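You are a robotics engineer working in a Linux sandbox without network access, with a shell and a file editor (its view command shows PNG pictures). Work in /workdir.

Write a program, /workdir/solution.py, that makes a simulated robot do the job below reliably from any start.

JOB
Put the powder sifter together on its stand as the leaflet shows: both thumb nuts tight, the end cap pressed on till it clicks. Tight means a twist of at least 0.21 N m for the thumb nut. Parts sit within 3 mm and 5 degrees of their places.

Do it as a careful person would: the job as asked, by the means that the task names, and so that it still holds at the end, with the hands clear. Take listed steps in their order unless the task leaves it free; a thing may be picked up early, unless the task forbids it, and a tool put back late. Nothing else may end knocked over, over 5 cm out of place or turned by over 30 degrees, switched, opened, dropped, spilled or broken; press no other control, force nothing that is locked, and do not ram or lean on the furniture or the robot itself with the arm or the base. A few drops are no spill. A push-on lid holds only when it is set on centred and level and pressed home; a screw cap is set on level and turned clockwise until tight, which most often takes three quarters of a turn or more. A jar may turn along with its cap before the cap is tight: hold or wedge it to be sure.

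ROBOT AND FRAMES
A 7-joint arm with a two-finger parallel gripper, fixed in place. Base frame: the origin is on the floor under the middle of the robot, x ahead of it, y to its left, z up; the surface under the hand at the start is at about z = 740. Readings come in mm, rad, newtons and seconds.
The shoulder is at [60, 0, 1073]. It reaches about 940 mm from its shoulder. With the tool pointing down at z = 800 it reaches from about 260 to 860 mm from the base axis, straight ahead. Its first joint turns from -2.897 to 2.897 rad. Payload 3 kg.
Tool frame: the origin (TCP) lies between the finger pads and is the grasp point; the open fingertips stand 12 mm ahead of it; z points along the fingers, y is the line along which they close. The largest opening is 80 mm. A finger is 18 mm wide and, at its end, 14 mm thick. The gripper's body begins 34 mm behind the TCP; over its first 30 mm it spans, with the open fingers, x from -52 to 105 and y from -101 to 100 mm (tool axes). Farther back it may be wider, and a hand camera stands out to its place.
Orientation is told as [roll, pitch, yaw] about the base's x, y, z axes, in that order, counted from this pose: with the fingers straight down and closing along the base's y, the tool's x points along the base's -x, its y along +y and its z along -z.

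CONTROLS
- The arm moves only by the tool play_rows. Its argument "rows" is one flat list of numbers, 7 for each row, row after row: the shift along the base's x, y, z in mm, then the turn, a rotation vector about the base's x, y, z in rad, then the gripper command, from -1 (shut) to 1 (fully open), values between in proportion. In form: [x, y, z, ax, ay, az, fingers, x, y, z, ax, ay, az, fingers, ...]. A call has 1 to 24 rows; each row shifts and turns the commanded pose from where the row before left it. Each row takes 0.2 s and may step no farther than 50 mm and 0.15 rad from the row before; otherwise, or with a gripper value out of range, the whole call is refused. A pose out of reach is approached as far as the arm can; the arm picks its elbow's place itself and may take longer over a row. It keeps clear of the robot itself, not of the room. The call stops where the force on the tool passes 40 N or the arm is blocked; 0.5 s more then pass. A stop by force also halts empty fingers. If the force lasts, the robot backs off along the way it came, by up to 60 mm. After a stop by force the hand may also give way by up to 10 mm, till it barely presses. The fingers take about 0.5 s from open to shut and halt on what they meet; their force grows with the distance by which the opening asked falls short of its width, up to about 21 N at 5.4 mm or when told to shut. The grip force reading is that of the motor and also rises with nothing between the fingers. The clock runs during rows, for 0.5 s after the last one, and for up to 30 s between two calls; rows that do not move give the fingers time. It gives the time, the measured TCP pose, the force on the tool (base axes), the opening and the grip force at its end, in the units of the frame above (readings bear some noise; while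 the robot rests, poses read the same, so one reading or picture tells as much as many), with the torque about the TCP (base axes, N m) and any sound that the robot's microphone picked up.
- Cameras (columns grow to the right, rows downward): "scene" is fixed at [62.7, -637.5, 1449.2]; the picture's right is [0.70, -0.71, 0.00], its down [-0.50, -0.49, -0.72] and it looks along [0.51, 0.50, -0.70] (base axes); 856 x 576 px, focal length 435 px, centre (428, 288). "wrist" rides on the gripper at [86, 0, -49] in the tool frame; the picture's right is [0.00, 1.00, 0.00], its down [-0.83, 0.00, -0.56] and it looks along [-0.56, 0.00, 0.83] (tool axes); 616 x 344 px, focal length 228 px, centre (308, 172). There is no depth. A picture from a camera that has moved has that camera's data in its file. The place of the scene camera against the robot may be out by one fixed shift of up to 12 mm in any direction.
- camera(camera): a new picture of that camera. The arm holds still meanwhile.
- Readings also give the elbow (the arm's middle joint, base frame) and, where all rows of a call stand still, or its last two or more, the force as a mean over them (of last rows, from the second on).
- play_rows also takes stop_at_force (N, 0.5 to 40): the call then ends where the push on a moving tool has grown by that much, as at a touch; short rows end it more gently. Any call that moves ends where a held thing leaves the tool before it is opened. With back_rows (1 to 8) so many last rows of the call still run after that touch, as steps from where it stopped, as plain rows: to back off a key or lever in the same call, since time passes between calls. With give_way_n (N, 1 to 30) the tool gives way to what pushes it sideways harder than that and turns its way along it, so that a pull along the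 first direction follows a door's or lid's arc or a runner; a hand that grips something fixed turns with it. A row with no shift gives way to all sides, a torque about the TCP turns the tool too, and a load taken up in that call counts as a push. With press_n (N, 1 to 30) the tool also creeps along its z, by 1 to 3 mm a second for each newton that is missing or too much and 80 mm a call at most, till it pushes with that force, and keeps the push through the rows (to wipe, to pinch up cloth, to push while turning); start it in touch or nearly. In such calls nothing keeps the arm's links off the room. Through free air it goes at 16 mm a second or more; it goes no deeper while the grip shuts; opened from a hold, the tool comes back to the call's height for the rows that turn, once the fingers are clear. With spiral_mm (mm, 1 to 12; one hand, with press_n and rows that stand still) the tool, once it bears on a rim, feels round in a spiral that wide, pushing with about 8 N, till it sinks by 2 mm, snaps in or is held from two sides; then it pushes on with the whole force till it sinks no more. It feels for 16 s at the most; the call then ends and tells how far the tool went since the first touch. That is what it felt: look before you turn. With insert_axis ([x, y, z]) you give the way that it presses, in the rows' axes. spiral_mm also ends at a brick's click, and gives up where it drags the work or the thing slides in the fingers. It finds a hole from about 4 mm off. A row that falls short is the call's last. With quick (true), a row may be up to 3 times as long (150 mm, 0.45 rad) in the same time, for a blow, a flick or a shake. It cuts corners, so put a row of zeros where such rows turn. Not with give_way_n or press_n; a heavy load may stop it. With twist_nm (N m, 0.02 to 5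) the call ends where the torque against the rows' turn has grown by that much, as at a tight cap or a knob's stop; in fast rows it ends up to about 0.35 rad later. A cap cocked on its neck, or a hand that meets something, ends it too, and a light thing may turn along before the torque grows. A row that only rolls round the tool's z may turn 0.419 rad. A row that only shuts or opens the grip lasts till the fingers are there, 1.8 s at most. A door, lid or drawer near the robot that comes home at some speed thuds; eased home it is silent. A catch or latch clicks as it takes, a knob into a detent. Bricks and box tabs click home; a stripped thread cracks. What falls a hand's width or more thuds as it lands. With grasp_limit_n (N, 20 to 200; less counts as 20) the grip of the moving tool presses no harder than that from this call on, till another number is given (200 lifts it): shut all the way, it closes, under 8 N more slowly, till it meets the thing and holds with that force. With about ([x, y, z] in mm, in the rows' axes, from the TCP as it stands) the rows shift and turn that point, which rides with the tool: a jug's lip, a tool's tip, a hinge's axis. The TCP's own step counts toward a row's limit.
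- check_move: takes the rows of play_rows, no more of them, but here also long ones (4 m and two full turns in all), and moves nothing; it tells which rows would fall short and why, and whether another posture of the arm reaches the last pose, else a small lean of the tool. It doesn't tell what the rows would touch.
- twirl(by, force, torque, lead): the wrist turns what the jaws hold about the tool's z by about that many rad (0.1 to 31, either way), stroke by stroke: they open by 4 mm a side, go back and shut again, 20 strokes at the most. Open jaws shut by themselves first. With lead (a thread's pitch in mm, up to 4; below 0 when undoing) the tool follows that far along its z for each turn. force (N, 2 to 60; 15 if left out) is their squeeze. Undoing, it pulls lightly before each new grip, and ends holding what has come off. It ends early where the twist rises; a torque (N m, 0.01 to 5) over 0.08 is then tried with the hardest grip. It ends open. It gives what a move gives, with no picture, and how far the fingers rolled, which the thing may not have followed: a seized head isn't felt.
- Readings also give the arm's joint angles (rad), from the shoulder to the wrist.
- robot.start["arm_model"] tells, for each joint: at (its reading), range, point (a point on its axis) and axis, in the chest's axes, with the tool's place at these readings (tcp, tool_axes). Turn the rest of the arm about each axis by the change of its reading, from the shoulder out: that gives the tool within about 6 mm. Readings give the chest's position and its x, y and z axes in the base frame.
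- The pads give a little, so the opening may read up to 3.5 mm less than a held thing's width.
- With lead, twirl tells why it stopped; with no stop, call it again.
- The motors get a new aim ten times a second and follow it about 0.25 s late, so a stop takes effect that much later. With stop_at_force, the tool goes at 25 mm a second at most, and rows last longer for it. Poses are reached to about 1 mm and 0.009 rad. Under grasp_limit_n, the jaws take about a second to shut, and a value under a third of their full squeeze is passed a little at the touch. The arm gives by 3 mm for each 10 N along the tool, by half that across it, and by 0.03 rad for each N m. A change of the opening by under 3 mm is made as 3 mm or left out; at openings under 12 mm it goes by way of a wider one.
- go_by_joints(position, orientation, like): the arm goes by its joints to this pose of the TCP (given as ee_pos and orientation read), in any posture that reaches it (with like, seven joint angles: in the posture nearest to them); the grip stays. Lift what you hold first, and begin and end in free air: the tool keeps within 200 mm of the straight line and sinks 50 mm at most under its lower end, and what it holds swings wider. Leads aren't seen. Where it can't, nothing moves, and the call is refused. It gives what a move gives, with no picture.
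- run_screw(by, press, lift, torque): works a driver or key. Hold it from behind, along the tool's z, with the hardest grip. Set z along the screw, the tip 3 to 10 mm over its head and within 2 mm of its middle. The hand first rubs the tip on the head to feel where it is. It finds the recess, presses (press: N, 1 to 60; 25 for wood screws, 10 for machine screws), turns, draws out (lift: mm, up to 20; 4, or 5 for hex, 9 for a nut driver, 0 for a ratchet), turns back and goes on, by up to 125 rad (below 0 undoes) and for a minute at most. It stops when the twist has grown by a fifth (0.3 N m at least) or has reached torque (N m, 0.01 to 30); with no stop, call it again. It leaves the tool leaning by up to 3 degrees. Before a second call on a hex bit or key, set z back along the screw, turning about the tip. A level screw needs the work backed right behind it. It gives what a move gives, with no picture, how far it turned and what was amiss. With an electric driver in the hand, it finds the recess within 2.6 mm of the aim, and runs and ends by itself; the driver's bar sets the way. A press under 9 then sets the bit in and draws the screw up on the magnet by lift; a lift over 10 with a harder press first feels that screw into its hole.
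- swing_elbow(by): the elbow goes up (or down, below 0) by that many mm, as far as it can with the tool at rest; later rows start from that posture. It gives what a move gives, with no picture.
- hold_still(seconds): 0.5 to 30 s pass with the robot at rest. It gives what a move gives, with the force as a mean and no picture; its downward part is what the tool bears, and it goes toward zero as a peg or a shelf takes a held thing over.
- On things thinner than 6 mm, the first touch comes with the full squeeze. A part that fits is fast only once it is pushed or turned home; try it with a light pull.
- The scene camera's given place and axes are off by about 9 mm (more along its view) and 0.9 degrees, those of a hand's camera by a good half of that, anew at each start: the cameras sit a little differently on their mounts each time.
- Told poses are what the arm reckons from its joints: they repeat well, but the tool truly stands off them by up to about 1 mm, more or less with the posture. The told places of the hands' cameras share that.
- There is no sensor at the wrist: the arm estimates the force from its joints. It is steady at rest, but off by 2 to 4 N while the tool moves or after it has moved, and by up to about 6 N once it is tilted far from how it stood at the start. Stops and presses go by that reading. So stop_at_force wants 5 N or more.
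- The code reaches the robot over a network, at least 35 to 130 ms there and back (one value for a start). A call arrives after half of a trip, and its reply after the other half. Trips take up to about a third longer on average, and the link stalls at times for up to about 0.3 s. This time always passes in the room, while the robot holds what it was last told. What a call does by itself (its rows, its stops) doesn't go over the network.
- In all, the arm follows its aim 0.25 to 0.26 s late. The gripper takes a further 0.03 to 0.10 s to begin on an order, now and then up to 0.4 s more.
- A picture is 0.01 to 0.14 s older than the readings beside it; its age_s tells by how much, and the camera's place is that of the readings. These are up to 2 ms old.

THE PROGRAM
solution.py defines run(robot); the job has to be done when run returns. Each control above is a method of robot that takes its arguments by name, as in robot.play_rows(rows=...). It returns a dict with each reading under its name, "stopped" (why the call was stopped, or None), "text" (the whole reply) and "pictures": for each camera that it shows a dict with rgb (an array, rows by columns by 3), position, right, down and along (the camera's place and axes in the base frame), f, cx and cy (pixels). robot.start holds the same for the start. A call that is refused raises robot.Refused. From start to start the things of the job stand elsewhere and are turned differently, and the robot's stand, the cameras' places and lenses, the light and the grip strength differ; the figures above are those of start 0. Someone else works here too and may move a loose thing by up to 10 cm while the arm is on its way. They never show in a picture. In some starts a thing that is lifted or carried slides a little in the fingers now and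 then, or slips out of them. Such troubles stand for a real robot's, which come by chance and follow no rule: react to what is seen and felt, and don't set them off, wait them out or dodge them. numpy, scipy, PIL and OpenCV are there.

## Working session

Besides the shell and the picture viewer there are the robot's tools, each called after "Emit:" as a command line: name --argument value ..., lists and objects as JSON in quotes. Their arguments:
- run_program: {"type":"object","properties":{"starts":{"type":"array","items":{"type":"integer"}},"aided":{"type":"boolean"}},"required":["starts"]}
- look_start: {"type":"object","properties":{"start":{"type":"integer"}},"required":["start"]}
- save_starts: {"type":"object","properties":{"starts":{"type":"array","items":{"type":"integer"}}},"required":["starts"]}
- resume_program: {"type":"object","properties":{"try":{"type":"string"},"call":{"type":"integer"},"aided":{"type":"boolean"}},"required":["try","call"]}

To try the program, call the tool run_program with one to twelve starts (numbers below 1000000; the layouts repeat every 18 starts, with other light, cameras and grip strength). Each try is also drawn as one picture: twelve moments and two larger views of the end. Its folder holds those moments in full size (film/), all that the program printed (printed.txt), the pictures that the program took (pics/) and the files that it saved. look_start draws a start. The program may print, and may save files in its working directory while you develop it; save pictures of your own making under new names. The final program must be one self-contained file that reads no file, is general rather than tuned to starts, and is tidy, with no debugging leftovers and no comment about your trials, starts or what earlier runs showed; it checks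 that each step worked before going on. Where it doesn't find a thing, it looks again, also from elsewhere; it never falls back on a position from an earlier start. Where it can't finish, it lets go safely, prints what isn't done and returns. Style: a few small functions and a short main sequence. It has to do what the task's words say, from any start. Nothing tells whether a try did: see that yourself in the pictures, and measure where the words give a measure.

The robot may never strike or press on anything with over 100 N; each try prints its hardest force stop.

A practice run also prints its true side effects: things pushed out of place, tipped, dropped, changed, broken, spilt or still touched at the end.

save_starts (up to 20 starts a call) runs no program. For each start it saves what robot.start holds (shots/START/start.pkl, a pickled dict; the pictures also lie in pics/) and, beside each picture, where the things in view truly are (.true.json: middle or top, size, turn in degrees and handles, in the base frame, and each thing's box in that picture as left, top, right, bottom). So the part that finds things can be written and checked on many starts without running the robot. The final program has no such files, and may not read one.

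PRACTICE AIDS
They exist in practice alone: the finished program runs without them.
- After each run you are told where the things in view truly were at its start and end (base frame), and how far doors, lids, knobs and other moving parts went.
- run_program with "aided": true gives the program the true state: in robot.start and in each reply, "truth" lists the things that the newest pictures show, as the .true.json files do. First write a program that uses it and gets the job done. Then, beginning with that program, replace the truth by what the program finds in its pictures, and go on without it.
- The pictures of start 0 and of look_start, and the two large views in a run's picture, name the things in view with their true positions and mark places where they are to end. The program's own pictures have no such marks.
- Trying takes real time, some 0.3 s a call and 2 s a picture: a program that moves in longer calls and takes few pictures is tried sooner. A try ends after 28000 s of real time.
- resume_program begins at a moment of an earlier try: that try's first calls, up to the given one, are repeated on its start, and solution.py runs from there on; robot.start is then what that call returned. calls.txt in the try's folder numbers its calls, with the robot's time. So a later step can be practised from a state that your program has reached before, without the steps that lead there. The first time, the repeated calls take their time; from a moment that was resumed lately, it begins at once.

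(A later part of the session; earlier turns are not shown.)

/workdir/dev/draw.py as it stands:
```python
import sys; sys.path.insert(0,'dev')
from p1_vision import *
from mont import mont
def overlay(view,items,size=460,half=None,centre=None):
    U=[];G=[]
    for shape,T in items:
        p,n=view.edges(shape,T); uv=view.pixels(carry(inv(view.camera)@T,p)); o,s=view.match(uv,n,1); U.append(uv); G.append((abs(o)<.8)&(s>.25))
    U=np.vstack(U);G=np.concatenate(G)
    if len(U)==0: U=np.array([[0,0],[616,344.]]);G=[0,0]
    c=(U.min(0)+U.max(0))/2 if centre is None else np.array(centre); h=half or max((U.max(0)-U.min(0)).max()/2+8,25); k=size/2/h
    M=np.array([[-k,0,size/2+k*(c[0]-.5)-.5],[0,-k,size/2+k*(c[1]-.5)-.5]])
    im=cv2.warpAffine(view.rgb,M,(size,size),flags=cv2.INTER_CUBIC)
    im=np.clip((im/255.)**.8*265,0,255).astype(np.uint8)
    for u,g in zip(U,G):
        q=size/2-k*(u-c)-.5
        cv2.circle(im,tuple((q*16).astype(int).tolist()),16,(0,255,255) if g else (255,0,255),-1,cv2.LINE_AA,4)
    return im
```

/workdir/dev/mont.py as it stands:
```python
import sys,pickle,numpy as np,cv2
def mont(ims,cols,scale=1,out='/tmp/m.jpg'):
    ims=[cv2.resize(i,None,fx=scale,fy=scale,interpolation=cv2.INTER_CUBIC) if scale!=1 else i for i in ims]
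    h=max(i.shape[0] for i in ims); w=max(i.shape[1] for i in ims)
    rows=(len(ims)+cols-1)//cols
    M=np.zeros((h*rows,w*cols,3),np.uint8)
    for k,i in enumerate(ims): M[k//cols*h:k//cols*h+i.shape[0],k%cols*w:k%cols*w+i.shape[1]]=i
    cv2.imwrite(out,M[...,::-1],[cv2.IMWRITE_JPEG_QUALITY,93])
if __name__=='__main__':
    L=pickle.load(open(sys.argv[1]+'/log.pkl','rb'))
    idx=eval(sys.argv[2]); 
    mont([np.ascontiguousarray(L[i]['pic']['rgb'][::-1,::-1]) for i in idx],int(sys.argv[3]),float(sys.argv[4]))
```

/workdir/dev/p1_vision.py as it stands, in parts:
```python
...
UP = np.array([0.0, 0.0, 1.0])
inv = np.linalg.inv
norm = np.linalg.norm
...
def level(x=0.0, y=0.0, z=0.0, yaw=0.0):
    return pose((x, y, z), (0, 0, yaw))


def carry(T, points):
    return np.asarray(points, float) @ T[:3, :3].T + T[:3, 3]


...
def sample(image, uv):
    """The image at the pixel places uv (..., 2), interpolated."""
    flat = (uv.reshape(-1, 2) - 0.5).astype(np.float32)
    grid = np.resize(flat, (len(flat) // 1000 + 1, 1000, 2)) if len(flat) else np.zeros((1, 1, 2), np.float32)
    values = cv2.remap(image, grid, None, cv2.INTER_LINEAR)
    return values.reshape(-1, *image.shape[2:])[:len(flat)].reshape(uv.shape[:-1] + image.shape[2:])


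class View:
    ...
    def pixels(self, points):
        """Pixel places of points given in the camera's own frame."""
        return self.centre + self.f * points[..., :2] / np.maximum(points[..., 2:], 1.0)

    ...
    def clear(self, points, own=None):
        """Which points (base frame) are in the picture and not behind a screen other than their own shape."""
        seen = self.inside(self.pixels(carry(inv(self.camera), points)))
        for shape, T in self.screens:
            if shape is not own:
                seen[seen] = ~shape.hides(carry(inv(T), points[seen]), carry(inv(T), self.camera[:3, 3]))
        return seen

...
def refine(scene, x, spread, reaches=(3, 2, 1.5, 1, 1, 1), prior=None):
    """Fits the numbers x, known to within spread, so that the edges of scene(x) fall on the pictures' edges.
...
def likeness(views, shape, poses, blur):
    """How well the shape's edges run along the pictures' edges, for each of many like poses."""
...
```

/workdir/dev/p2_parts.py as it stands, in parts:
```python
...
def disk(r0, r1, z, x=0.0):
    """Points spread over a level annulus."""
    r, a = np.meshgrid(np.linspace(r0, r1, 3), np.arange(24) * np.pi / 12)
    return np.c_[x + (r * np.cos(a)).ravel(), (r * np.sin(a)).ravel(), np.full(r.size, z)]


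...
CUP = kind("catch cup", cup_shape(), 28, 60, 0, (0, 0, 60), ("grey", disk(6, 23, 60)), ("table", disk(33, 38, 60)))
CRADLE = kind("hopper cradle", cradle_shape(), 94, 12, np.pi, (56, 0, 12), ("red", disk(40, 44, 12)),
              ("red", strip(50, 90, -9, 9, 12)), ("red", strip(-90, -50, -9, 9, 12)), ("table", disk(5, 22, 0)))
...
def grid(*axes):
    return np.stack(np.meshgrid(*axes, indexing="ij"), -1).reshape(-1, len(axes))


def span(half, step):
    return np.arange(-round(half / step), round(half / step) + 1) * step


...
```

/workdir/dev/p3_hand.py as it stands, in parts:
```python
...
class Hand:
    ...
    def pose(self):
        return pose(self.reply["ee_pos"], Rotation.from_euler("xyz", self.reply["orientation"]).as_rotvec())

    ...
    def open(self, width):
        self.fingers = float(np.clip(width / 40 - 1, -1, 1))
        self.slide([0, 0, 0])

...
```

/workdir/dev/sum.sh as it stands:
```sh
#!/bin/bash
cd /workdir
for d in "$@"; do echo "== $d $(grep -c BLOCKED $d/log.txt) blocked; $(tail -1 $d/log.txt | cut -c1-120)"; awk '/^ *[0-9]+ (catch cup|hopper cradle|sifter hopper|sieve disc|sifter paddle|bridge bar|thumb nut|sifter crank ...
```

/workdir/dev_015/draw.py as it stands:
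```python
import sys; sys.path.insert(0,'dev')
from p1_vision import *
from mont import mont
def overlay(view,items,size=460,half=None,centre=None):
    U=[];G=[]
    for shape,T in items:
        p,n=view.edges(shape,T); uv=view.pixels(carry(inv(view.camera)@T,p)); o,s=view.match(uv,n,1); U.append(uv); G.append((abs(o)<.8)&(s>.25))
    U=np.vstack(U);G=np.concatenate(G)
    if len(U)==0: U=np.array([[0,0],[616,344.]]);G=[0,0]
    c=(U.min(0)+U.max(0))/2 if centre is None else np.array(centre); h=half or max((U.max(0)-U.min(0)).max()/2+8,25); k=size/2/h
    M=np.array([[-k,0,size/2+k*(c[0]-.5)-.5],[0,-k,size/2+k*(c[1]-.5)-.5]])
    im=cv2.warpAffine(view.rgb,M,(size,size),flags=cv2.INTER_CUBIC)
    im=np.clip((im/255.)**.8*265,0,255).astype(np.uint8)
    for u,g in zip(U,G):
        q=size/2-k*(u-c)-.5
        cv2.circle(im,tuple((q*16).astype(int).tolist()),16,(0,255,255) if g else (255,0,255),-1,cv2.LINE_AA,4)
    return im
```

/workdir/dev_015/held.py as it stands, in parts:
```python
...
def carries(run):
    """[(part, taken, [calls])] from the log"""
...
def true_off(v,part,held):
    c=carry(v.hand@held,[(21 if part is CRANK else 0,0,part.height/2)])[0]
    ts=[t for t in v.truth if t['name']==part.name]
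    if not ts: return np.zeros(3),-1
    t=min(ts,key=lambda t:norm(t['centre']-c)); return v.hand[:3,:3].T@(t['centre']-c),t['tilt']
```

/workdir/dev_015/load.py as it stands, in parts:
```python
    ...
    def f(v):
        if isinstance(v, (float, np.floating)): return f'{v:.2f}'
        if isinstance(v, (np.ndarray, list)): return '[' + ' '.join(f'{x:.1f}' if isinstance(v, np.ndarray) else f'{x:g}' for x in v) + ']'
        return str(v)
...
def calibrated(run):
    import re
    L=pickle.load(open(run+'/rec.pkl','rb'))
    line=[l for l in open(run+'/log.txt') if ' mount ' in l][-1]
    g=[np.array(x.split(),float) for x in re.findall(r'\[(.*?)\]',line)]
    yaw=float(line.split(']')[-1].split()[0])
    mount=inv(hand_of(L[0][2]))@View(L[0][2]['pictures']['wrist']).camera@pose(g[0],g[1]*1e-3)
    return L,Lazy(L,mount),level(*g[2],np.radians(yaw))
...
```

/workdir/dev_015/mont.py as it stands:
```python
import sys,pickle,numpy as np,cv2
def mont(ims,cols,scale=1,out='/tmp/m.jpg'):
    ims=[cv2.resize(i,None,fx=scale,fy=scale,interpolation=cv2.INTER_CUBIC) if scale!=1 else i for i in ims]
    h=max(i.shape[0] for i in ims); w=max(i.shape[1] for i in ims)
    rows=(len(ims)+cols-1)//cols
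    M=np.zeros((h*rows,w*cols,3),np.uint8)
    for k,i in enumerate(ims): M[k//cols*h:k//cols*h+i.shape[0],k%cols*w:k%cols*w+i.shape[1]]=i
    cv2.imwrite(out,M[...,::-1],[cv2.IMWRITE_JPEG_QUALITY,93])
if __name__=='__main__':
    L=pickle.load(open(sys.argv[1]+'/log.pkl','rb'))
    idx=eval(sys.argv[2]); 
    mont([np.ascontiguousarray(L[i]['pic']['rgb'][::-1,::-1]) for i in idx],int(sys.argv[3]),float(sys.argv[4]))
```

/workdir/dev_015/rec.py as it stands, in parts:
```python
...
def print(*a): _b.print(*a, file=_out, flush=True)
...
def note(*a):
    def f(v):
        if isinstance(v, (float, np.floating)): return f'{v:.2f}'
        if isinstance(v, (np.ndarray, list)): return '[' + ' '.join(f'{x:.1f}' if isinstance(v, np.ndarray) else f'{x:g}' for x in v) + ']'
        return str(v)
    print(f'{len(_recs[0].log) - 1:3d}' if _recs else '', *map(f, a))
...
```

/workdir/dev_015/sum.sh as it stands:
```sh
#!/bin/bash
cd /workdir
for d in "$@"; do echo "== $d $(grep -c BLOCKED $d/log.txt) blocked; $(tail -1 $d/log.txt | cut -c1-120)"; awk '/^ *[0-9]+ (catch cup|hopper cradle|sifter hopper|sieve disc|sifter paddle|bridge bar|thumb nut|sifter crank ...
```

```bash
cd /workdir; cat > /tmp/t1.py <<'E'
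exec(open('/workdir/dev/load.py').read())
def dark(v,T,z,part):
    spots=carry(T,disk(0,part.radius/5,z)); 
    if not v.clear(spots).all(): return np.nan
    return sample(v.tint, v.pixels(carry(inv(v.camera), spots)))[:,2].mean()
for run in sorted(glob.glob('runs/015_*'))+sorted(glob.glob('runs/016_*'))+['runs/017_start85']:
    L,D,stand=calibrated(run); out=[]
    for i in D:
        if i>(110 if '017' in run else 24): break
        r=L[i][2]
        if 'wrist' not in r['pictures']: continue
        ts=[t for t in r.get('truth') or [] if t['name']=='catch cup']
        if not ts or ts[0]['centre'][2]>775: continue
        t=ts[0]; v=D[i]; T=level(*t['centre'][:2],740)
        d=norm(v.camera[:3,3]-T[:3,3]); dip=np.degrees(np.arcsin((v.camera[2,3]-800)/norm(v.camera[:3,3]-T[:3,3]-60*UP)))
        if dip>40: out.append('%s%.1f(%d)'%('INV' if t['tilt']>90 else '',dark(v,T,60,CUP),dip))
    print(run[-7:],' '.join(out))
E
python3 /tmp/t1.py
```

```text
start61 -0.7(61) -0.9(56) -1.0(70) -0.8(56) -1.1(41) -0.8(48) 0.4(85) -0.7(47) -1.2(42) nan(53)
start62 -0.8(58) -0.9(67) -1.0(64) -1.0(45) -0.8(52) 0.2(80) -0.8(43) -1.2(40)
start63 nan(74) -0.7(50) 0.2(78) -0.7(53) -0.6(56)
start64 -0.6(45) nan(75) -0.9(55) -0.7(68) -0.5(64) -0.8(51)
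start65 nan(76) -0.8(51) -0.0(78) -0.7(54) nan(62)
start66 -0.7(45) nan(73) -0.9(54) -0.9(67) -0.7(61) -0.9(56)
start67 -0.8(40) -0.4(64) -0.2(61) -1.0(71) -0.7(56) -0.6(49) -1.2(42) -1.2(64)
start68 -0.5(57) -0.1(63) -0.8(42) -0.8(56) -0.5(48) -0.7(56) -0.6(59)
start69 -0.8(56) -0.8(72) -1.0(63) -1.0(44) -0.7(57) 0.1(73) -1.0(40) -1.2(40)
start70 -0.8(45) -0.0(85) -0.9(60) -0.9(41) -1.0(40) -0.8(63) -0.1(67) -0.4(41) nan(63)
start71 -0.7(49) 0.0(82) -0.8(63) -0.9(42) -0.7(62) 0.1(67) -0.6(40) nan(42)
start72 -0.7(54) -0.6(51) -0.8(72) -0.6(64) -0.9(44) -0.8(44) 0.1(81) -0.6(53) -1.1(43) nan(55)
start73 -0.7(47) -0.8(59) -0.8(42) -0.6(68) nan(44) -0.8(52) -0.5(58) -0.8(40)
start74 -0.8(40) nan(79) -0.8(54) -0.9(67) -0.6(62) -0.5(55)
start75 -0.9(41) -0.7(65) -0.5(59) -0.7(72) -0.7(55) -0.7(47) -0.5(61) -0.7(45)
start76 nan(48) 0.6(72)
start77 -0.0(67) -0.8(53) -1.1(66) -0.7(56) -0.8(44) -0.0(80) -0.7(51) -0.6(58)
start78 -0.8(45) -0.0(84) -0.8(62) -1.0(41) -0.9(62) 0.3(69) -0.6(42) -1.2(65)
start79 -0.6(61) -0.8(62) -0.8(69) -0.7(52) -1.1(41) -0.6(48) 0.2(85) -0.7(46) -1.1(41) nan(53)
start80 -0.7(57) -0.9(67) -1.0(66) -0.7(46) -0.7(52) 0.2(80) -0.9(43) -1.1(40)
start81 nan(65) -0.8(46) 0.3(78) -0.6(52) -0.5(52)
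start82 -0.6(50) nan(74) -0.9(57) -0.8(69) -0.4(63) -0.9(51)
start83 nan(74) -0.8(51) -0.1(77) -0.7(55) -0.6(58) -0.9(48)
start84 -0.7(46) nan(77) -0.9(56) -0.9(67) -0.6(62) nan(56)
start85 -0.8(41) -0.3(65) -0.4(58) -0.6(74) -0.8(56) -0.7(48) -0.7(57) INV0.8(43) INV0.8(78) INV0.3(54) INV-0.1(52) INV0.7(43) INV0.9(78) INV0.3(54) INV-0.1(51) INV0.1(40) INV0.6(48) INV-0.1(56)
```

```bash
cd /workdir; N=14 dev/sum.sh runs/014_* runs/015_*
```

```text
== runs/014_start55 10 blocked; The sifter is put together.
disc 74 NEIGHBOUR MOVED bridge bar [12.8 18.3]
paddle 98 NEIGHBOUR MOVED bridge bar [-13.0 -18.1]
bar 120 MOVED [9.8 14.2 0.3]
bar 139 BLOCKED [0.2 0.3 32.6] 0.14
bar 144 BLOCKED [-0.9 0.5 32.8] 0.19
bar 149 BLOCKED [-1.1 1.1 32.9] 0.20
bar 158 BLOCKED [-3.5 1.5 33.1] 0.22
bar 164 BLOCKED [-2.6 2.9 32.8] 0.19
bar 172 BLOCKED [-2.7 1.5 32.9] 0.33
bar 180 BLOCKED [-1.5 3.4 32.8] 0.19
bar 188 BLOCKED [-4.0 0.3 32.8] 0.08
bar 194 BLOCKED [-2.2 0.7 33.0] 0.22
bar 199 BLOCKED [-4.1 3.0 32.9] 0.22
bar 200 TROUBLE the bridge bar does not go into its place
== runs/014_start56 1 blocked; The sifter is put together.
nut 199 TROUBLE the fingers met something over the thumb nut
nut 237 BLOCKED [0.2 0.3 13.7] 0.23
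== runs/014_start57 8 blocked; The sifter is put together.
cup 23 MOVED [80.2 -21.1 -0.1]
nut 165 BLOCKED [-0.2 -0.2 13.7] 0.36
cap 270 BLOCKED [-0.3 -0.2 5.8] 0.50
cap 275 BLOCKED [-0.3 0.1 5.9] 0.22
cap 280 BLOCKED [1.2 0.3 6.6] 0.23
cap 286 BLOCKED [-0.7 -0.2 5.8] 0.17
cap 293 BLOCKED [0.3 1.2 7.6] 0.19
cap 301 BLOCKED [0.4 -0.6 5.9] 0.18
cap 307 BLOCKED [1.3 1.7 7.6] 0.25
== runs/014_start58 0 blocked; The sifter is put together.
bar 136 MOVED [-7.0 -51.4 -0.3]
== runs/014_start59 50 blocked; 716     true-est (hand) [-10.0 1.0 -0.8] tilt 0 est 0.24
cup 30 MAKE ROOM end cap 288.19
cup 40 TROUBLE the arm was stopped on its way (stopped in row 12: the held thing left the tool; the commanded pose is now the measured one)
bar 159 MOVED [-1.6 11.4 0.1]
bar 161 MOVED [-2.0 11.7 0.0]
bar 175 BLOCKED [0.3 -0.0 32.5] 0.36
bar 184 BLOCKED [-0.5 -0.3 32.8] 0.26
bar 193 BLOCKED [1.4 -0.9 32.9] 0.15
bar 201 BLOCKED [-0.6 0.0 32.7] 0.15
bar 208 BLOCKED [0.2 -0.1 32.8] 0.12
bar 213 BLOCKED [0.8 -2.1 33.0] 0.15
bar 219 BLOCKED [2.5 -0.6 32.5] 0.21
bar 227 BLOCKED [0.6 -3.8 32.8] 0.29
bar 235 BLOCKED [2.7 -4.2 32.8] 0.19
bar 240 BLOCKED [-0.8 -1.4 32.8] 0.19
== runs/014_start60 0 blocked; The sifter is put together.
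disc 83 NEIGHBOUR MOVED bridge bar [-19.2 2.2]
bar 122 MOVED [18.8 -2.4 0.1]
== runs/015_start61 0 blocked; The sifter is put together.
== runs/015_start62 10 blocked; The sifter is put together.
cradle 61 held [-0.3 0.3 0.0] [-0.1 0.0 0.1] [-0.2 0.3 -1.5] [0.0 -0.1 0.1] 0.13 0.64 10.20 SLID
cradle 64 BLOCKED [-0.0 -0.5 59.8] 0.71
cradle 70 BLOCKED [-0.4 -0.4 59.6] 0.18
cradle 76 BLOCKED [1.1 -0.5 59.4] 0.71
cradle 81 BLOCKED [-0.9 -0.2 59.5] 0.33
cradle 89 BLOCKED [-0.5 1.6 58.5] 0.66
cradle 95 BLOCKED [1.2 0.5 59.0] 0.57
cradle 102 BLOCKED [3.2 1.2 59.8] 0.10
cradle 110 BLOCKED [3.2 -0.1 59.5] 0.26
cradle 118 BLOCKED [3.3 -2.3 61.0] 1.35
cradle 120 held [-0.3 0.2 -0.1] [0.2 -0.0 0.1] [0.3 -0.3 -1.8] [0.6 -1.4 -0.1] 0.22 0.59 10.50 SLID
cradle 126 held [0.2 -0.1 0.0] [-0.0 -0.0 -0.0] [-0.5 0.2 1.7] [-0.3 0.2 1.7] 0.10 0.78 10.20 SLID
cradle 126 BLOCKED [1.7 -0.9 58.8] 0.26
cradle 127 TROUBLE the hopper cradle does not go into its place
== runs/015_start63 0 blocked; The sifter is put together.
hopper 72 held [-0.1 1.1 0.2] [-0.0 0.1 -0.4] [-0.1 1.0 -0.1] [0.2 -0.2 -0.4] 0.63 0.93 3.40 SLID
== runs/015_start64 2 blocked; The sifter is put together.
cup 30 MAKE ROOM hopper cradle 455.58
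cup 51 BLOCKED [-0.3 0.1 20.9] 0.47
cup 58 held [0.2 -0.2 0.1] [0.0 0.0 -0.0] [0.4 -1.3 1.6] [0.3 0.1 0.2] 0.13 0.58 10.20 SLID
cup 62 MOVED [4.2 -32.6 0.2]
cap 266 BLOCKED [0.7 0.4 4.4] 0.12
== runs/015_start65 0 blocked; The sifter is put together.
== runs/015_start66 0 blocked; 
hopper 77 TROUBLE the arm was stopped on its way (stopped in row 12: the held thing left the tool; the commanded pose is now the measured one)
hopper note("LOST", lost, [t for t in r.get('truth') or [] if t['name'] == lost])
hopper TypeError: unsupported format string passed to dict.__format__
== runs/015_start67 1 blocked; 
hopper 81 held [0.0 -0.2 -0.1] [0.3 0.1 0.2] [-0.1 1.2 -0.5] [-0.0 -0.1 -0.2] 0.25 0.77 3.50 SLID
hopper 83 held [-0.0 0.1 0.1] [-0.1 -0.0 -0.1] [-0.0 0.1 -8.8] [0.3 -0.0 -0.0] 0.23 0.83 3.20 SLID
nut 170 BLOCKED [-0.1 0.4 14.5] 0.07
crank 211 TROUBLE the arm was stopped on its way (stopped in row 4: the held thing left the tool; the commanded pose is now the measured one)
crank note("LOST", lost, [t for t in r.get('truth') or [] if t['name'] == lost])
crank TypeError: unsupported format string passed to dict.__format__
== runs/015_start68 1 blocked; The sifter is put together.
cradle 45 TROUBLE the hopper cradle is not where it was seen
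hopper 86 held [-0.0 0.2 -0.0] [0.1 -0.1 -0.1] [-0.0 1.1 -0.3] [0.2 -0.1 -0.1] 0.27 0.93 3.40 SLID
nut 192 BLOCKED [0.0 -0.2 12.9] 0.16
== runs/015_start69 0 blocked; The sifter is put together.
cup 26 MAKE ROOM sifter crank 485.63
cradle 79 held [-0.1 -0.2 0.1] [0.5 0.2 -0.1] [-0.2 -0.2 0.2] [1.1 0.2 -0.0] 0.50 0.91 10.60 SLID
hopper 91 held [-0.0 -0.0 -0.0] [0.0 -0.0 -0.1] [-0.0 1.1 -0.1] [0.3 -0.1 -0.0] 0.47 0.91 3.40 SLID
== runs/015_start70 0 blocked; 
bar 141 TROUBLE the arm was stopped on its way (stopped in row 6: the held thing left the tool; the commanded pose is now the measured one)
bar note("LOST", lost, [t for t in r.get('truth') or [] if t['name'] == lost])
bar TypeError: unsupported format string passed to dict.__format__
== runs/015_start71 3 blocked; The sifter is put together.
nut 180 BLOCKED [0.5 0.5 14.1] 0.21
nut 187 BLOCKED [-0.1 -0.1 13.7] 0.21
nut 195 BLOCKED [0.9 0.3 14.9] 0.30
== runs/015_start72 0 blocked; 
cradle 57 TROUBLE the arm was stopped on its way (stopped in row 6: the held thing left the tool; the commanded pose is now the measured one)
cradle note("LOST", lost, [t for t in r.get('truth') or [] if t['name'] == lost])
cradle TypeError: unsupported format string passed to dict.__format__
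```

```bash
cd /workdir; awk '$1>=44 && $1<=160' runs/015_start62/log.txt | cut -c1-170 | grep -v drift | head -90
```

```text
 45   lowered [0.0 0.2 9.7] [-0.3 0.5 0.1] [-0.5 -0.2 1.0] stopped in row 10: the force on the tool changed b
 46   held [0.2 0.0 -0.1] [0.0 -0.0 0.0] [0.2 0.0 -0.1] [0.0 -0.1 0.0] 0.79 0.79 54.70 
 46     true-est (hand) [0.4 -0.1 -0.8] tilt 0 est 0.08
 49   rests [-0.4 -0.1 0.3] 0.00 0.72
 49 hopper cradle
 49   grip 11.53 [0.0 41.8 14.0] gaps [12.9 21.9 47.9 47.9 62.3 35.2] twist -0.98 lean 0.00 stretch 599.56
 54   approach [0.3 -0.3 -0.1] [254.6 612.5 740.3] 0.90
 59   held [0.2 0.3 -0.1] [0.1 -0.0 0.3] [0.2 0.3 -0.1] [0.1 -0.1 0.3] 0.81 0.81 10.50 
 59     true-est (hand) [0.8 -0.7 -0.3] tilt 0 est 0.08
 59   seating 4.60 [62.5 62.4 47.3 14.4 39.6 99.0] 1.32
 61   held [-0.3 0.3 0.0] [-0.1 0.0 0.1] [-0.2 0.3 -1.5] [0.0 -0.1 0.1] 0.13 0.64 10.20 SLID
 61     true-est (hand) [-1.3 -0.1 -0.2] tilt 0 est 0.31
 63   lowered [0.2 -0.0 91.3] [0.4 -0.4 59.3] [-0.2 0.0 0.1] stopped in row 21: the force on the tool changed b
 64   held [-0.3 0.0 0.1] [-0.5 -0.0 -0.2] [-0.3 0.0 0.1] [-0.5 -0.0 -0.2] 0.64 0.64 10.20 
 64     true-est (hand) [-0.8 0.5 -0.3] tilt 1 est 0.71
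 64   BLOCKED [-0.0 -0.5 59.8] 0.71
 66   held [-0.3 -0.0 0.0] [-0.4 -0.1 -0.3] [-0.3 -0.0 0.1] [-0.4 -0.1 -0.3] 0.65 0.66 10.20 
 66     true-est (hand) [-1.3 -0.4 -0.0] tilt 0 est 0.49
 69   lowered [-0.2 -0.3 64.7] [-0.3 -0.4 59.5] [-0.5 0.3 1.1] stopped in row 6: the force on the tool changed by
 70   held [-0.3 -0.0 0.1] [-0.4 -0.0 -0.4] [-0.3 -0.0 0.1] [-0.4 -0.0 -0.4] 0.66 0.67 10.20 
 70     true-est (hand) [-1.0 -0.4 -0.2] tilt 0 est 0.18
 70   BLOCKED [-0.4 -0.4 59.6] 0.18
 72   held [-0.3 -0.0 0.1] [-0.3 -0.0 -0.5] [-0.0 -0.0 0.1] [-0.3 -0.0 -0.9] 0.65 0.68 10.20 
 72     true-est (hand) [-1.1 0.1 -0.2] tilt 0 est 0.21
 75   lowered [1.3 -0.3 63.6] [1.4 -0.4 58.9] [0.9 3.3 0.9] stopped in row 7: the force on the tool changed by
 76   held [-0.3 0.1 0.1] [-0.7 -0.1 -0.7] [-0.2 0.1 0.2] [-0.8 -0.1 -0.9] 0.49 0.66 10.20 SLID
 76     true-est (hand) [-0.2 0.1 -0.3] tilt 1 est 0.71
 76   BLOCKED [1.1 -0.5 59.4] 0.71
 78   held [-0.0 -0.0 -0.1] [0.1 0.0 -0.1] [-0.0 -0.0 -0.2] [0.0 0.0 -0.1] 0.68 0.67 10.20 
 78     true-est (hand) [-0.9 0.4 -0.2] tilt 1 est 0.44
 80   lowered [-0.8 -0.2 66.1] [-0.9 -0.2 59.5] [2.1 3.0 1.7] stopped in row 7: the force on the tool changed by
 81   held [-0.0 -0.0 -0.2] [0.1 0.0 -0.1] [0.0 -0.0 -0.2] [0.0 0.1 -0.1] 0.69 0.69 10.20 
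 81     true-est (hand) [-0.6 -0.6 -0.0] tilt 0 est 0.33
 81   BLOCKED [-0.9 -0.2 59.5] 0.33
 83   held [-0.0 -0.0 -0.2] [0.1 0.0 -0.1] [0.0 -0.0 -0.2] [0.1 0.1 -0.1] 0.68 0.68 10.20 
 83     true-est (hand) [-0.8 0.0 0.0] tilt 0 est 0.19
 88   lowered [0.2 1.2 63.8] [0.0 1.5 59.0] [3.3 4.5 0.4] stopped in row 7: the force on the tool changed by
 89   held [-0.9 0.2 -0.3] [0.2 -0.1 0.4] [-0.6 0.0 -0.5] [0.2 -0.7 -0.4] 0.49 0.67 10.50 SLID
 89     true-est (hand) [-1.4 -0.2 -0.2] tilt 1 est 0.66
 89   BLOCKED [-0.5 1.6 58.5] 0.66
 91   held [-0.9 0.0 0.0] [0.3 0.2 0.5] [-0.9 0.1 0.0] [0.3 0.4 0.4] 0.79 0.77 10.50 
 91     true-est (hand) [-1.0 0.6 0.2] tilt 1 est 0.88
 94   lowered [-0.9 1.0 63.9] [0.0 0.6 58.7] [1.7 0.6 -0.9] stopped in row 7: the force on the tool changed by
 95   held [0.6 -0.0 0.2] [0.0 0.1 -0.0] [0.6 0.0 0.3] [0.1 0.2 -0.0] 0.71 0.70 10.50 
 95     true-est (hand) [-1.2 0.2 0.5] tilt 0 est 0.57
 95   BLOCKED [1.2 0.5 59.0] 0.57
 97   held [0.8 -0.1 0.2] [0.1 0.1 -0.1] [0.6 -0.0 0.3] [0.1 0.2 0.0] 0.68 0.67 10.20 
 97     true-est (hand) [-0.6 0.6 0.4] tilt 0 est 0.32
101   lowered [4.0 1.5 63.9] [3.6 1.2 59.9] [4.2 3.6 0.4] stopped in row 7: the force on the tool changed by
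102   held [-0.1 0.1 0.1] [0.0 -0.2 0.4] [-0.1 0.0 0.1] [0.1 -0.2 0.4] 0.67 0.67 10.50 
102     true-est (hand) [-1.0 0.4 -0.4] tilt 0 est 0.10
102   BLOCKED [3.2 1.2 59.8] 0.10
104   held [-0.8 0.1 0.1] [0.2 0.2 0.4] [-0.8 0.1 0.1] [0.3 0.3 0.4] 0.79 0.78 10.90 
104     true-est (hand) [-0.9 -0.3 -0.3] tilt 1 est 0.83
109   lowered [0.6 0.2 63.6] [1.4 0.0 59.5] [-0.8 -0.8 1.7] stopped in row 6: the force on the tool changed by
110   held [1.1 -0.0 0.2] [0.3 0.1 0.2] [0.2 -0.0 0.7] [0.2 0.7 0.5] 0.62 0.42 10.20 
110     true-est (hand) [-1.0 0.2 -0.2] tilt 0 est 0.26
110   BLOCKED [3.2 -0.1 59.5] 0.26
112   held [1.0 -0.1 0.2] [0.4 0.1 0.2] [-0.4 0.0 0.5] [0.2 0.9 1.5] 0.54 0.45 10.20 
112     true-est (hand) [-0.7 0.2 -0.6] tilt 1 est 0.31
117   lowered [3.9 -1.6 64.3] [4.2 -2.3 60.6] [-2.7 -4.9 2.5] stopped in row 7: the force on the tool changed by
118   held [0.4 -0.1 0.2] [-0.0 0.2 -0.1] [-0.4 0.1 0.3] [-0.1 1.1 1.3] 0.47 0.76 10.50 SLID
118     true-est (hand) [-0.7 0.2 -0.6] tilt 1 est 1.35
118   BLOCKED [3.3 -2.3 61.0] 1.35
120   held [-0.3 0.2 -0.1] [0.2 -0.0 0.1] [0.3 -0.3 -1.8] [0.6 -1.4 -0.1] 0.22 0.59 10.50 SLID
120     true-est (hand) [-1.0 0.2 0.9] tilt 2 est 0.59
125   lowered [1.3 -1.0 67.1] [1.0 -1.0 56.9] [-0.4 -0.1 0.6] stopped in row 9: the force on the tool changed by
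126   held [0.2 -0.1 0.0] [-0.0 -0.0 -0.0] [-0.5 0.2 1.7] [-0.3 0.2 1.7] 0.10 0.78 10.20 SLID
126     true-est (hand) [-1.0 -0.4 0.4] tilt 0 est 0.26
126   BLOCKED [1.7 -0.9 58.8] 0.26
127 TROUBLE the hopper cradle does not go into its place
128   seating 6.82 [18.5 24.4 47.8 49.1 62.1 33.6] -1.01
130   held [-0.1 -0.0 0.1] [0.1 -0.0 0.4] [-0.1 -0.1 0.1] [0.1 -0.1 0.4] 0.83 0.83 10.20 
130     true-est (hand) [-0.1 -0.8 -0.7] tilt 0 est 0.58
135   lowered [-0.1 0.1 19.8] [0.7 0.6 -0.2] [-0.2 -0.8 0.6] stopped in row 14: the force on the tool changed b
136   held [-0.1 0.2 0.1] [-0.1 0.1 0.4] [-0.1 0.2 0.2] [-0.0 0.2 0.4] 0.88 0.88 10.20 
136     true-est (hand) [0.8 -0.7 -0.3] tilt 0 est 0.19
159 survey 9 bar[620. 374.]0.94 disc[726. 246.]0.92 crank[487. 506.]0.90 cap[599. 152.]0.84 cradle[254. 614.]0.83 hopper[ 72. 512.]0.73 nut[313. 282.]0.71 paddle[494. 257
159   grip 11.48 [0.0 41.8 14.0] gaps [12.9 21.9 47.9 47.9 62.9 35.7] twist -0.97 lean 0.00 stretch 600.31
```

```bash
cd /workdir; cat > /tmp/t2.py <<'E'
exec(open('/workdir/dev/held.py').read())
def new_check(view,load):
    def moved(x):
        return pose(x[:3] + x[6] * view.hand[2, :3], x[3:6]) @ load.taken
    def fit(x, spread, reaches=(3, 2, 1.5, 1, 1, 1)):
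        x, share, _ = refine(lambda x: [(view, load.part.shape, view.hand @ moved(x))], x, spread, reaches, prior=np.zeros(7))
        return share, x
    a=fit(np.zeros(7),(0.25, 0.6, 0.15, 0.003, 0.002, 0.01, 0.01))
    slides = grid([0], [0], [0], [0], span(0.4, 0.02), [0], span(14, 0.5))
    likely = likeness([view], load.part.shape, view.hand @ np.array([moved(x) for x in slides]), 1.5)
    b=fit(slides[(likely - 0.1 * np.abs(slides[:, 4])).argmax()],(0.25, 0.6, 0.15, 0.003, 0.006, 0.01, 5))
    c=max((fit(x,(1.5,0.8,0.15,0.03,0.03,0.03,2),(6,4,3,2,1.5,1,1)) for x in (a[1],b[1])),key=lambda f:f[0])
    pick=a
    for o in (b,c):
        if o[0]>pick[0]+0.1: pick=o
    load.held=moved(pick[1])
    res=(a,b,c,'abc'[[a is pick,b is pick,c is pick].index(True)],[moved(o[1]) for o in (a,b,c)])
    if pick is not a: load.taken=load.held
    return res
for run in sys.argv[1:]:
    L,D,stand,out=carries(run)
    for part,taken,calls in out:
        load=SimpleNamespace(part=part,taken=taken,held=taken)
        for k,i in enumerate(calls[:4]):
            v=D[i]; a,b,c,w,Ts=new_check(v,load)
            if k==0: base=true_off(v,part,Ts[0])[0]
            if w=='c' or c[0]>max(a[0],b[0])+0.06 or (k and '62' in run and part is CRADLE):
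                note(run[-7:],part.name,i,w,a[0],b[0],c[0],'x',c[1][[0,1,2,6]],np.degrees(c[1][3:6]),'true',*[true_off(v,part,T)[0] for T in Ts])
E
time python3 /tmp/t2.py runs/015_start6[2-9] runs/015_start7*
```

```text
start62 catch cup 39 a 0.56 0.57 0.64 x [0.5 0.0 -0.0 -0.0] [0.0 -0.7 0.0] true [0.2 -0.5 -0.1] [0.0 -0.5 -0.1] [-0.3 -0.5 -0.1]
start62 catch cup 41 c 0.77 0.78 0.88 x [0.7 -0.0 -0.0 -0.1] [0.2 -0.9 0.0] true [-0.3 0.0 -1.1] [-0.8 0.0 -1.4] [-1.1 -0.0 -1.2]
start62 hopper cradle 61 b 0.13 0.63 0.65 x [-1.8 0.4 -0.0 -1.5] [-0.0 -0.1 2.3] true [-1.3 0.4 -1.6] [-1.2 -0.1 -0.2] [-1.3 -0.1 -0.2]
start62 hopper cradle 64 a 0.63 0.64 0.66 x [0.0 0.0 0.0 0.0] [-0.6 -0.0 -0.6] true [-0.7 0.5 -0.3] [-0.7 0.4 -0.3] [-0.8 0.5 -0.3]
start62 hopper cradle 66 a 0.64 0.66 0.65 x [-0.2 0.0 0.0 0.0] [-0.4 -0.1 -0.4] true [-1.3 -0.4 0.0] [-1.3 -0.4 0.0] [-1.3 -0.4 0.0]
start62 hopper cradle 170 b 0.64 0.77 0.79 x [0.3 0.7 -0.0 -0.5] [-0.2 -0.1 -0.1] true [-0.5 -0.4 -0.6] [-0.6 -0.3 -0.5] [-0.7 -0.3 -0.4]
start62 hopper cradle 175 a 0.76 0.76 0.77 x [0.0 0.1 0.0 0.1] [-0.4 -0.1 -0.0] true [-0.8 0.2 -0.3] [-0.8 0.2 -0.4] [-0.9 0.2 -0.3]
start62 sifter crank 315 b 0.53 0.75 0.83 x [1.8 0.2 -0.0 -1.9] [0.0 -0.1 -0.2] true [1.2 0.4 -1.9] [0.5 0.1 -0.8] [-0.7 -0.0 -0.1]
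start62 end cap 337 c 0.43 0.61 0.78 x [-1.8 -0.2 0.0 0.1] [-0.3 -1.6 -0.0] true [-1.0 -0.4 -0.5] [-1.3 -0.5 0.4] [0.2 -0.5 -0.8]
start63 catch cup 33 a 0.80 0.81 0.88 x [0.3 0.0 0.0 0.2] [0.0 -1.2 -0.0] true [0.0 0.2 -1.3] [-0.3 0.1 -1.5] [-0.5 0.1 -1.7]
start63 sieve disc 101 a 0.18 0.15 0.27 x [-3.6 -0.2 0.0 1.3] [0.1 -0.1 0.0] true [-0.6 0.3 -0.4] [-0.6 0.4 10.8] [2.9 0.2 -1.9]
start63 bridge bar 140 a 0.67 0.69 0.75 x [-0.3 0.3 -0.0 -0.1] [0.8 -0.5 0.0] true [0.8 0.3 -0.8] [0.8 0.3 -0.8] [0.8 0.3 -0.9]
start64 hopper cradle 40 c 0.15 0.25 0.63 x [-3.3 -0.9 -0.0 -1.5] [0.5 -0.0 -0.6] true [-2.6 -1.0 -0.7] [-6.4 -1.3 9.9] [-0.3 -0.2 0.2]
start64 hopper cradle 44 c 0.12 0.22 0.68 x [4.9 0.2 0.0 1.6] [0.7 10.9 4.2] true [-1.0 -0.1 1.8] [1.7 -0.6 -0.9] [-0.4 -0.2 -0.5]
start64 catch cup 74 c 0.63 0.68 0.75 x [0.5 0.2 0.0 0.1] [-0.1 -0.8 0.0] true [0.7 -0.1 -0.4] [0.5 -0.1 -0.6] [0.1 -0.1 -0.5]
start64 hopper cradle 101 c 0.64 0.65 0.75 x [0.1 0.4 -0.0 -0.5] [-0.6 -0.1 0.9] true [-0.2 0.1 -0.4] [-0.3 0.2 -0.3] [-0.6 0.3 -0.1]
start64 sifter crank 242 c 0.64 0.71 0.91 x [0.9 -0.2 0.0 0.6] [0.2 2.4 0.6] true [-0.0 -0.2 0.2] [-0.0 -0.2 0.1] [-0.4 -0.1 0.4]
start64 end cap 268 a 0.70 0.69 0.78 x [-0.3 0.4 0.0 0.3] [1.7 0.5 -0.0] true [0.4 -0.3 -0.5] [0.4 -0.3 -0.5] [0.7 -0.3 -0.8]
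start65 sifter paddle 124 c 0.37 0.37 0.56 x [1.0 0.8 -0.0 -0.4] [0.4 0.4 0.4] true [-1.1 -0.5 0.4] [-0.9 -0.6 0.1] [-2.0 -1.2 0.8]
start65 bridge bar 143 c 0.44 0.50 0.68 x [0.3 1.1 0.0 0.4] [-0.9 -0.5 0.1] true [-0.8 0.6 -0.4] [-0.7 0.7 -0.7] [-1.1 0.3 -0.8]
start65 end cap 218 c 0.62 0.77 0.97 x [1.4 0.2 -0.0 -1.5] [-0.5 1.2 -0.0] true [0.5 -0.2 -0.5] [0.0 -0.4 0.0] [-1.0 -0.3 0.9]
start65 end cap 220 a 0.68 0.67 0.76 x [-2.4 -0.2 0.0 1.9] [-0.9 -1.0 0.0] true [-2.1 0.7 0.7] [-1.9 0.6 0.5] [0.2 0.8 -1.2]
start66 catch cup 37 c 0.77 0.86 0.89 x [0.3 -0.1 -0.0 -0.0] [0.0 -1.0 0.0] true [-0.1 0.4 -0.6] [-0.5 0.4 -0.8] [-0.6 0.4 -0.9]
start66 hopper cradle 64 c 0.47 0.70 0.82 x [-1.6 -0.0 -0.0 -0.9] [-0.2 -0.7 0.7] true [-1.0 -0.8 -0.1] [-0.6 -0.7 0.4] [-0.3 -0.8 0.3]
start67 bridge bar 142 a 0.89 0.91 0.98 x [0.2 0.1 -0.0 -0.2] [-2.4 0.0 -0.1] true [0.3 0.1 -1.3] [0.3 0.1 -1.2] [0.3 0.3 -1.2]
start68 bridge bar 153 a 0.71 0.47 0.77 x [0.1 0.7 -0.0 -0.3] [-0.4 -0.1 0.0] true [0.6 0.2 -0.3] [0.5 0.4 -0.8] [0.4 0.2 -0.1]
start68 sifter crank 211 b 0.81 0.93 1.00 x [0.6 1.0 0.0 0.7] [-0.5 1.2 -1.1] true [-0.5 0.7 0.1] [0.0 0.6 -0.5] [-0.7 0.7 -0.0]
start68 end cap 237 c 0.54 0.18 0.65 x [-0.2 0.0 0.0 0.5] [0.3 -0.8 -0.0] true [0.3 -0.4 0.4] [0.4 0.1 -4.8] [0.5 -0.5 0.0]
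start69 sifter paddle 129 c 0.82 0.83 0.97 x [1.2 0.9 -0.0 -0.1] [-1.1 0.6 0.3] true [-0.6 -0.6 0.2] [-0.3 -0.7 -0.2] [-1.1 -1.0 0.4]
start70 catch cup 39 c 0.33 0.38 0.52 x [0.1 0.7 -0.0 -0.4] [1.0 0.4 0.0] true [-0.3 -0.0 -0.7] [-0.7 0.1 -0.1] [-0.2 -0.8 -0.4]
start70 catch cup 41 c 0.60 0.68 0.81 x [-0.6 0.3 0.0 0.1] [-0.8 -0.8 0.0] true [-0.1 0.1 -0.6] [0.1 -0.0 -0.7] [0.4 0.0 -0.8]
start70 hopper cradle 60 c 0.56 0.70 0.84 x [-0.1 1.5 -0.0 -0.2] [-0.0 -0.1 -0.9] true [-0.3 1.3 -0.6] [0.2 0.7 -0.5] [0.6 0.1 -0.9]
start70 sifter hopper 80 c 0.53 0.64 0.94 x [-0.3 1.9 0.0 0.4] [0.0 -0.1 -0.3] true [-0.7 1.6 -0.0] [-0.7 1.6 0.2] [0.4 -0.1 -0.7]
start70 sifter paddle 118 c 0.71 0.73 0.84 x [0.7 1.0 -0.0 -0.3] [-0.9 0.7 0.1] true [0.3 0.3 -0.3] [0.3 0.3 -0.5] [-0.3 -0.1 -0.0]
start70 bridge bar 140 a 0.85 0.88 0.95 x [0.1 0.7 -0.0 -0.6] [0.4 -0.2 -0.4] true [-0.4 0.1 -0.9] [-0.5 0.1 -0.8] [-0.6 0.1 -0.7]
start71 bridge bar 144 c 0.72 0.82 0.84 x [0.2 -0.3 -0.0 -0.4] [0.8 -0.4 0.1] true [0.4 0.4 -0.3] [0.3 0.4 -0.2] [0.1 0.4 -0.4]
real	1m1.357s
user	1m0.812s
sys	0m0.855s
```

```bash
cd /workdir; cat dev/draw.py; cat > /tmp/t3.py <<'E'
exec(open('/tmp/t2.py').read().split('for run in sys')[0])
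L,D,stand,out=carries('runs/015_start62')
part,taken,calls=out[1]
load=SimpleNamespace(part=part,taken=taken,held=taken)
ims=[]
for i in calls[:2]:
    v=D[i]; a,b,c,w,Ts=new_check(v,load)
    for T in Ts[1:] if i==calls[1] else Ts[:1]:
        ims.append(overlay(v,[(part.shape,v.hand@T)]))
mont(ims,cols=2)
E
python3 /tmp/t3.py
```

```text
import sys; sys.path.insert(0,'dev')
from p1_vision import *
from mont import mont
def overlay(view,items,size=460,half=None,centre=None):
    U=[];G=[]
    for shape,T in items:
        p,n=view.edges(shape,T); uv=view.pixels(carry(inv(view.camera)@T,p)); o,s=view.match(uv,n,1); U.append(uv); G.append((abs(o)<.8)&(s>.25))
    U=np.vstack(U);G=np.concatenate(G)
    if len(U)==0: U=np.array([[0,0],[616,344.]]);G=[0,0]
    c=(U.min(0)+U.max(0))/2 if centre is None else np.array(centre); h=half or max((U.max(0)-U.min(0)).max()/2+8,25); k=size/2/h
    M=np.array([[-k,0,size/2+k*(c[0]-.5)-.5],[0,-k,size/2+k*(c[1]-.5)-.5]])
    im=cv2.warpAffine(view.rgb,M,(size,size),flags=cv2.INTER_CUBIC)
    im=np.clip((im/255.)**.8*265,0,255).astype(np.uint8)
    for u,g in zip(U,G):
        q=size/2-k*(u-c)-.5
        cv2.circle(im,tuple((q*16).astype(int).tolist()),16,(0,255,255) if g else (255,0,255),-1,cv2.LINE_AA,4)
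    return im
```

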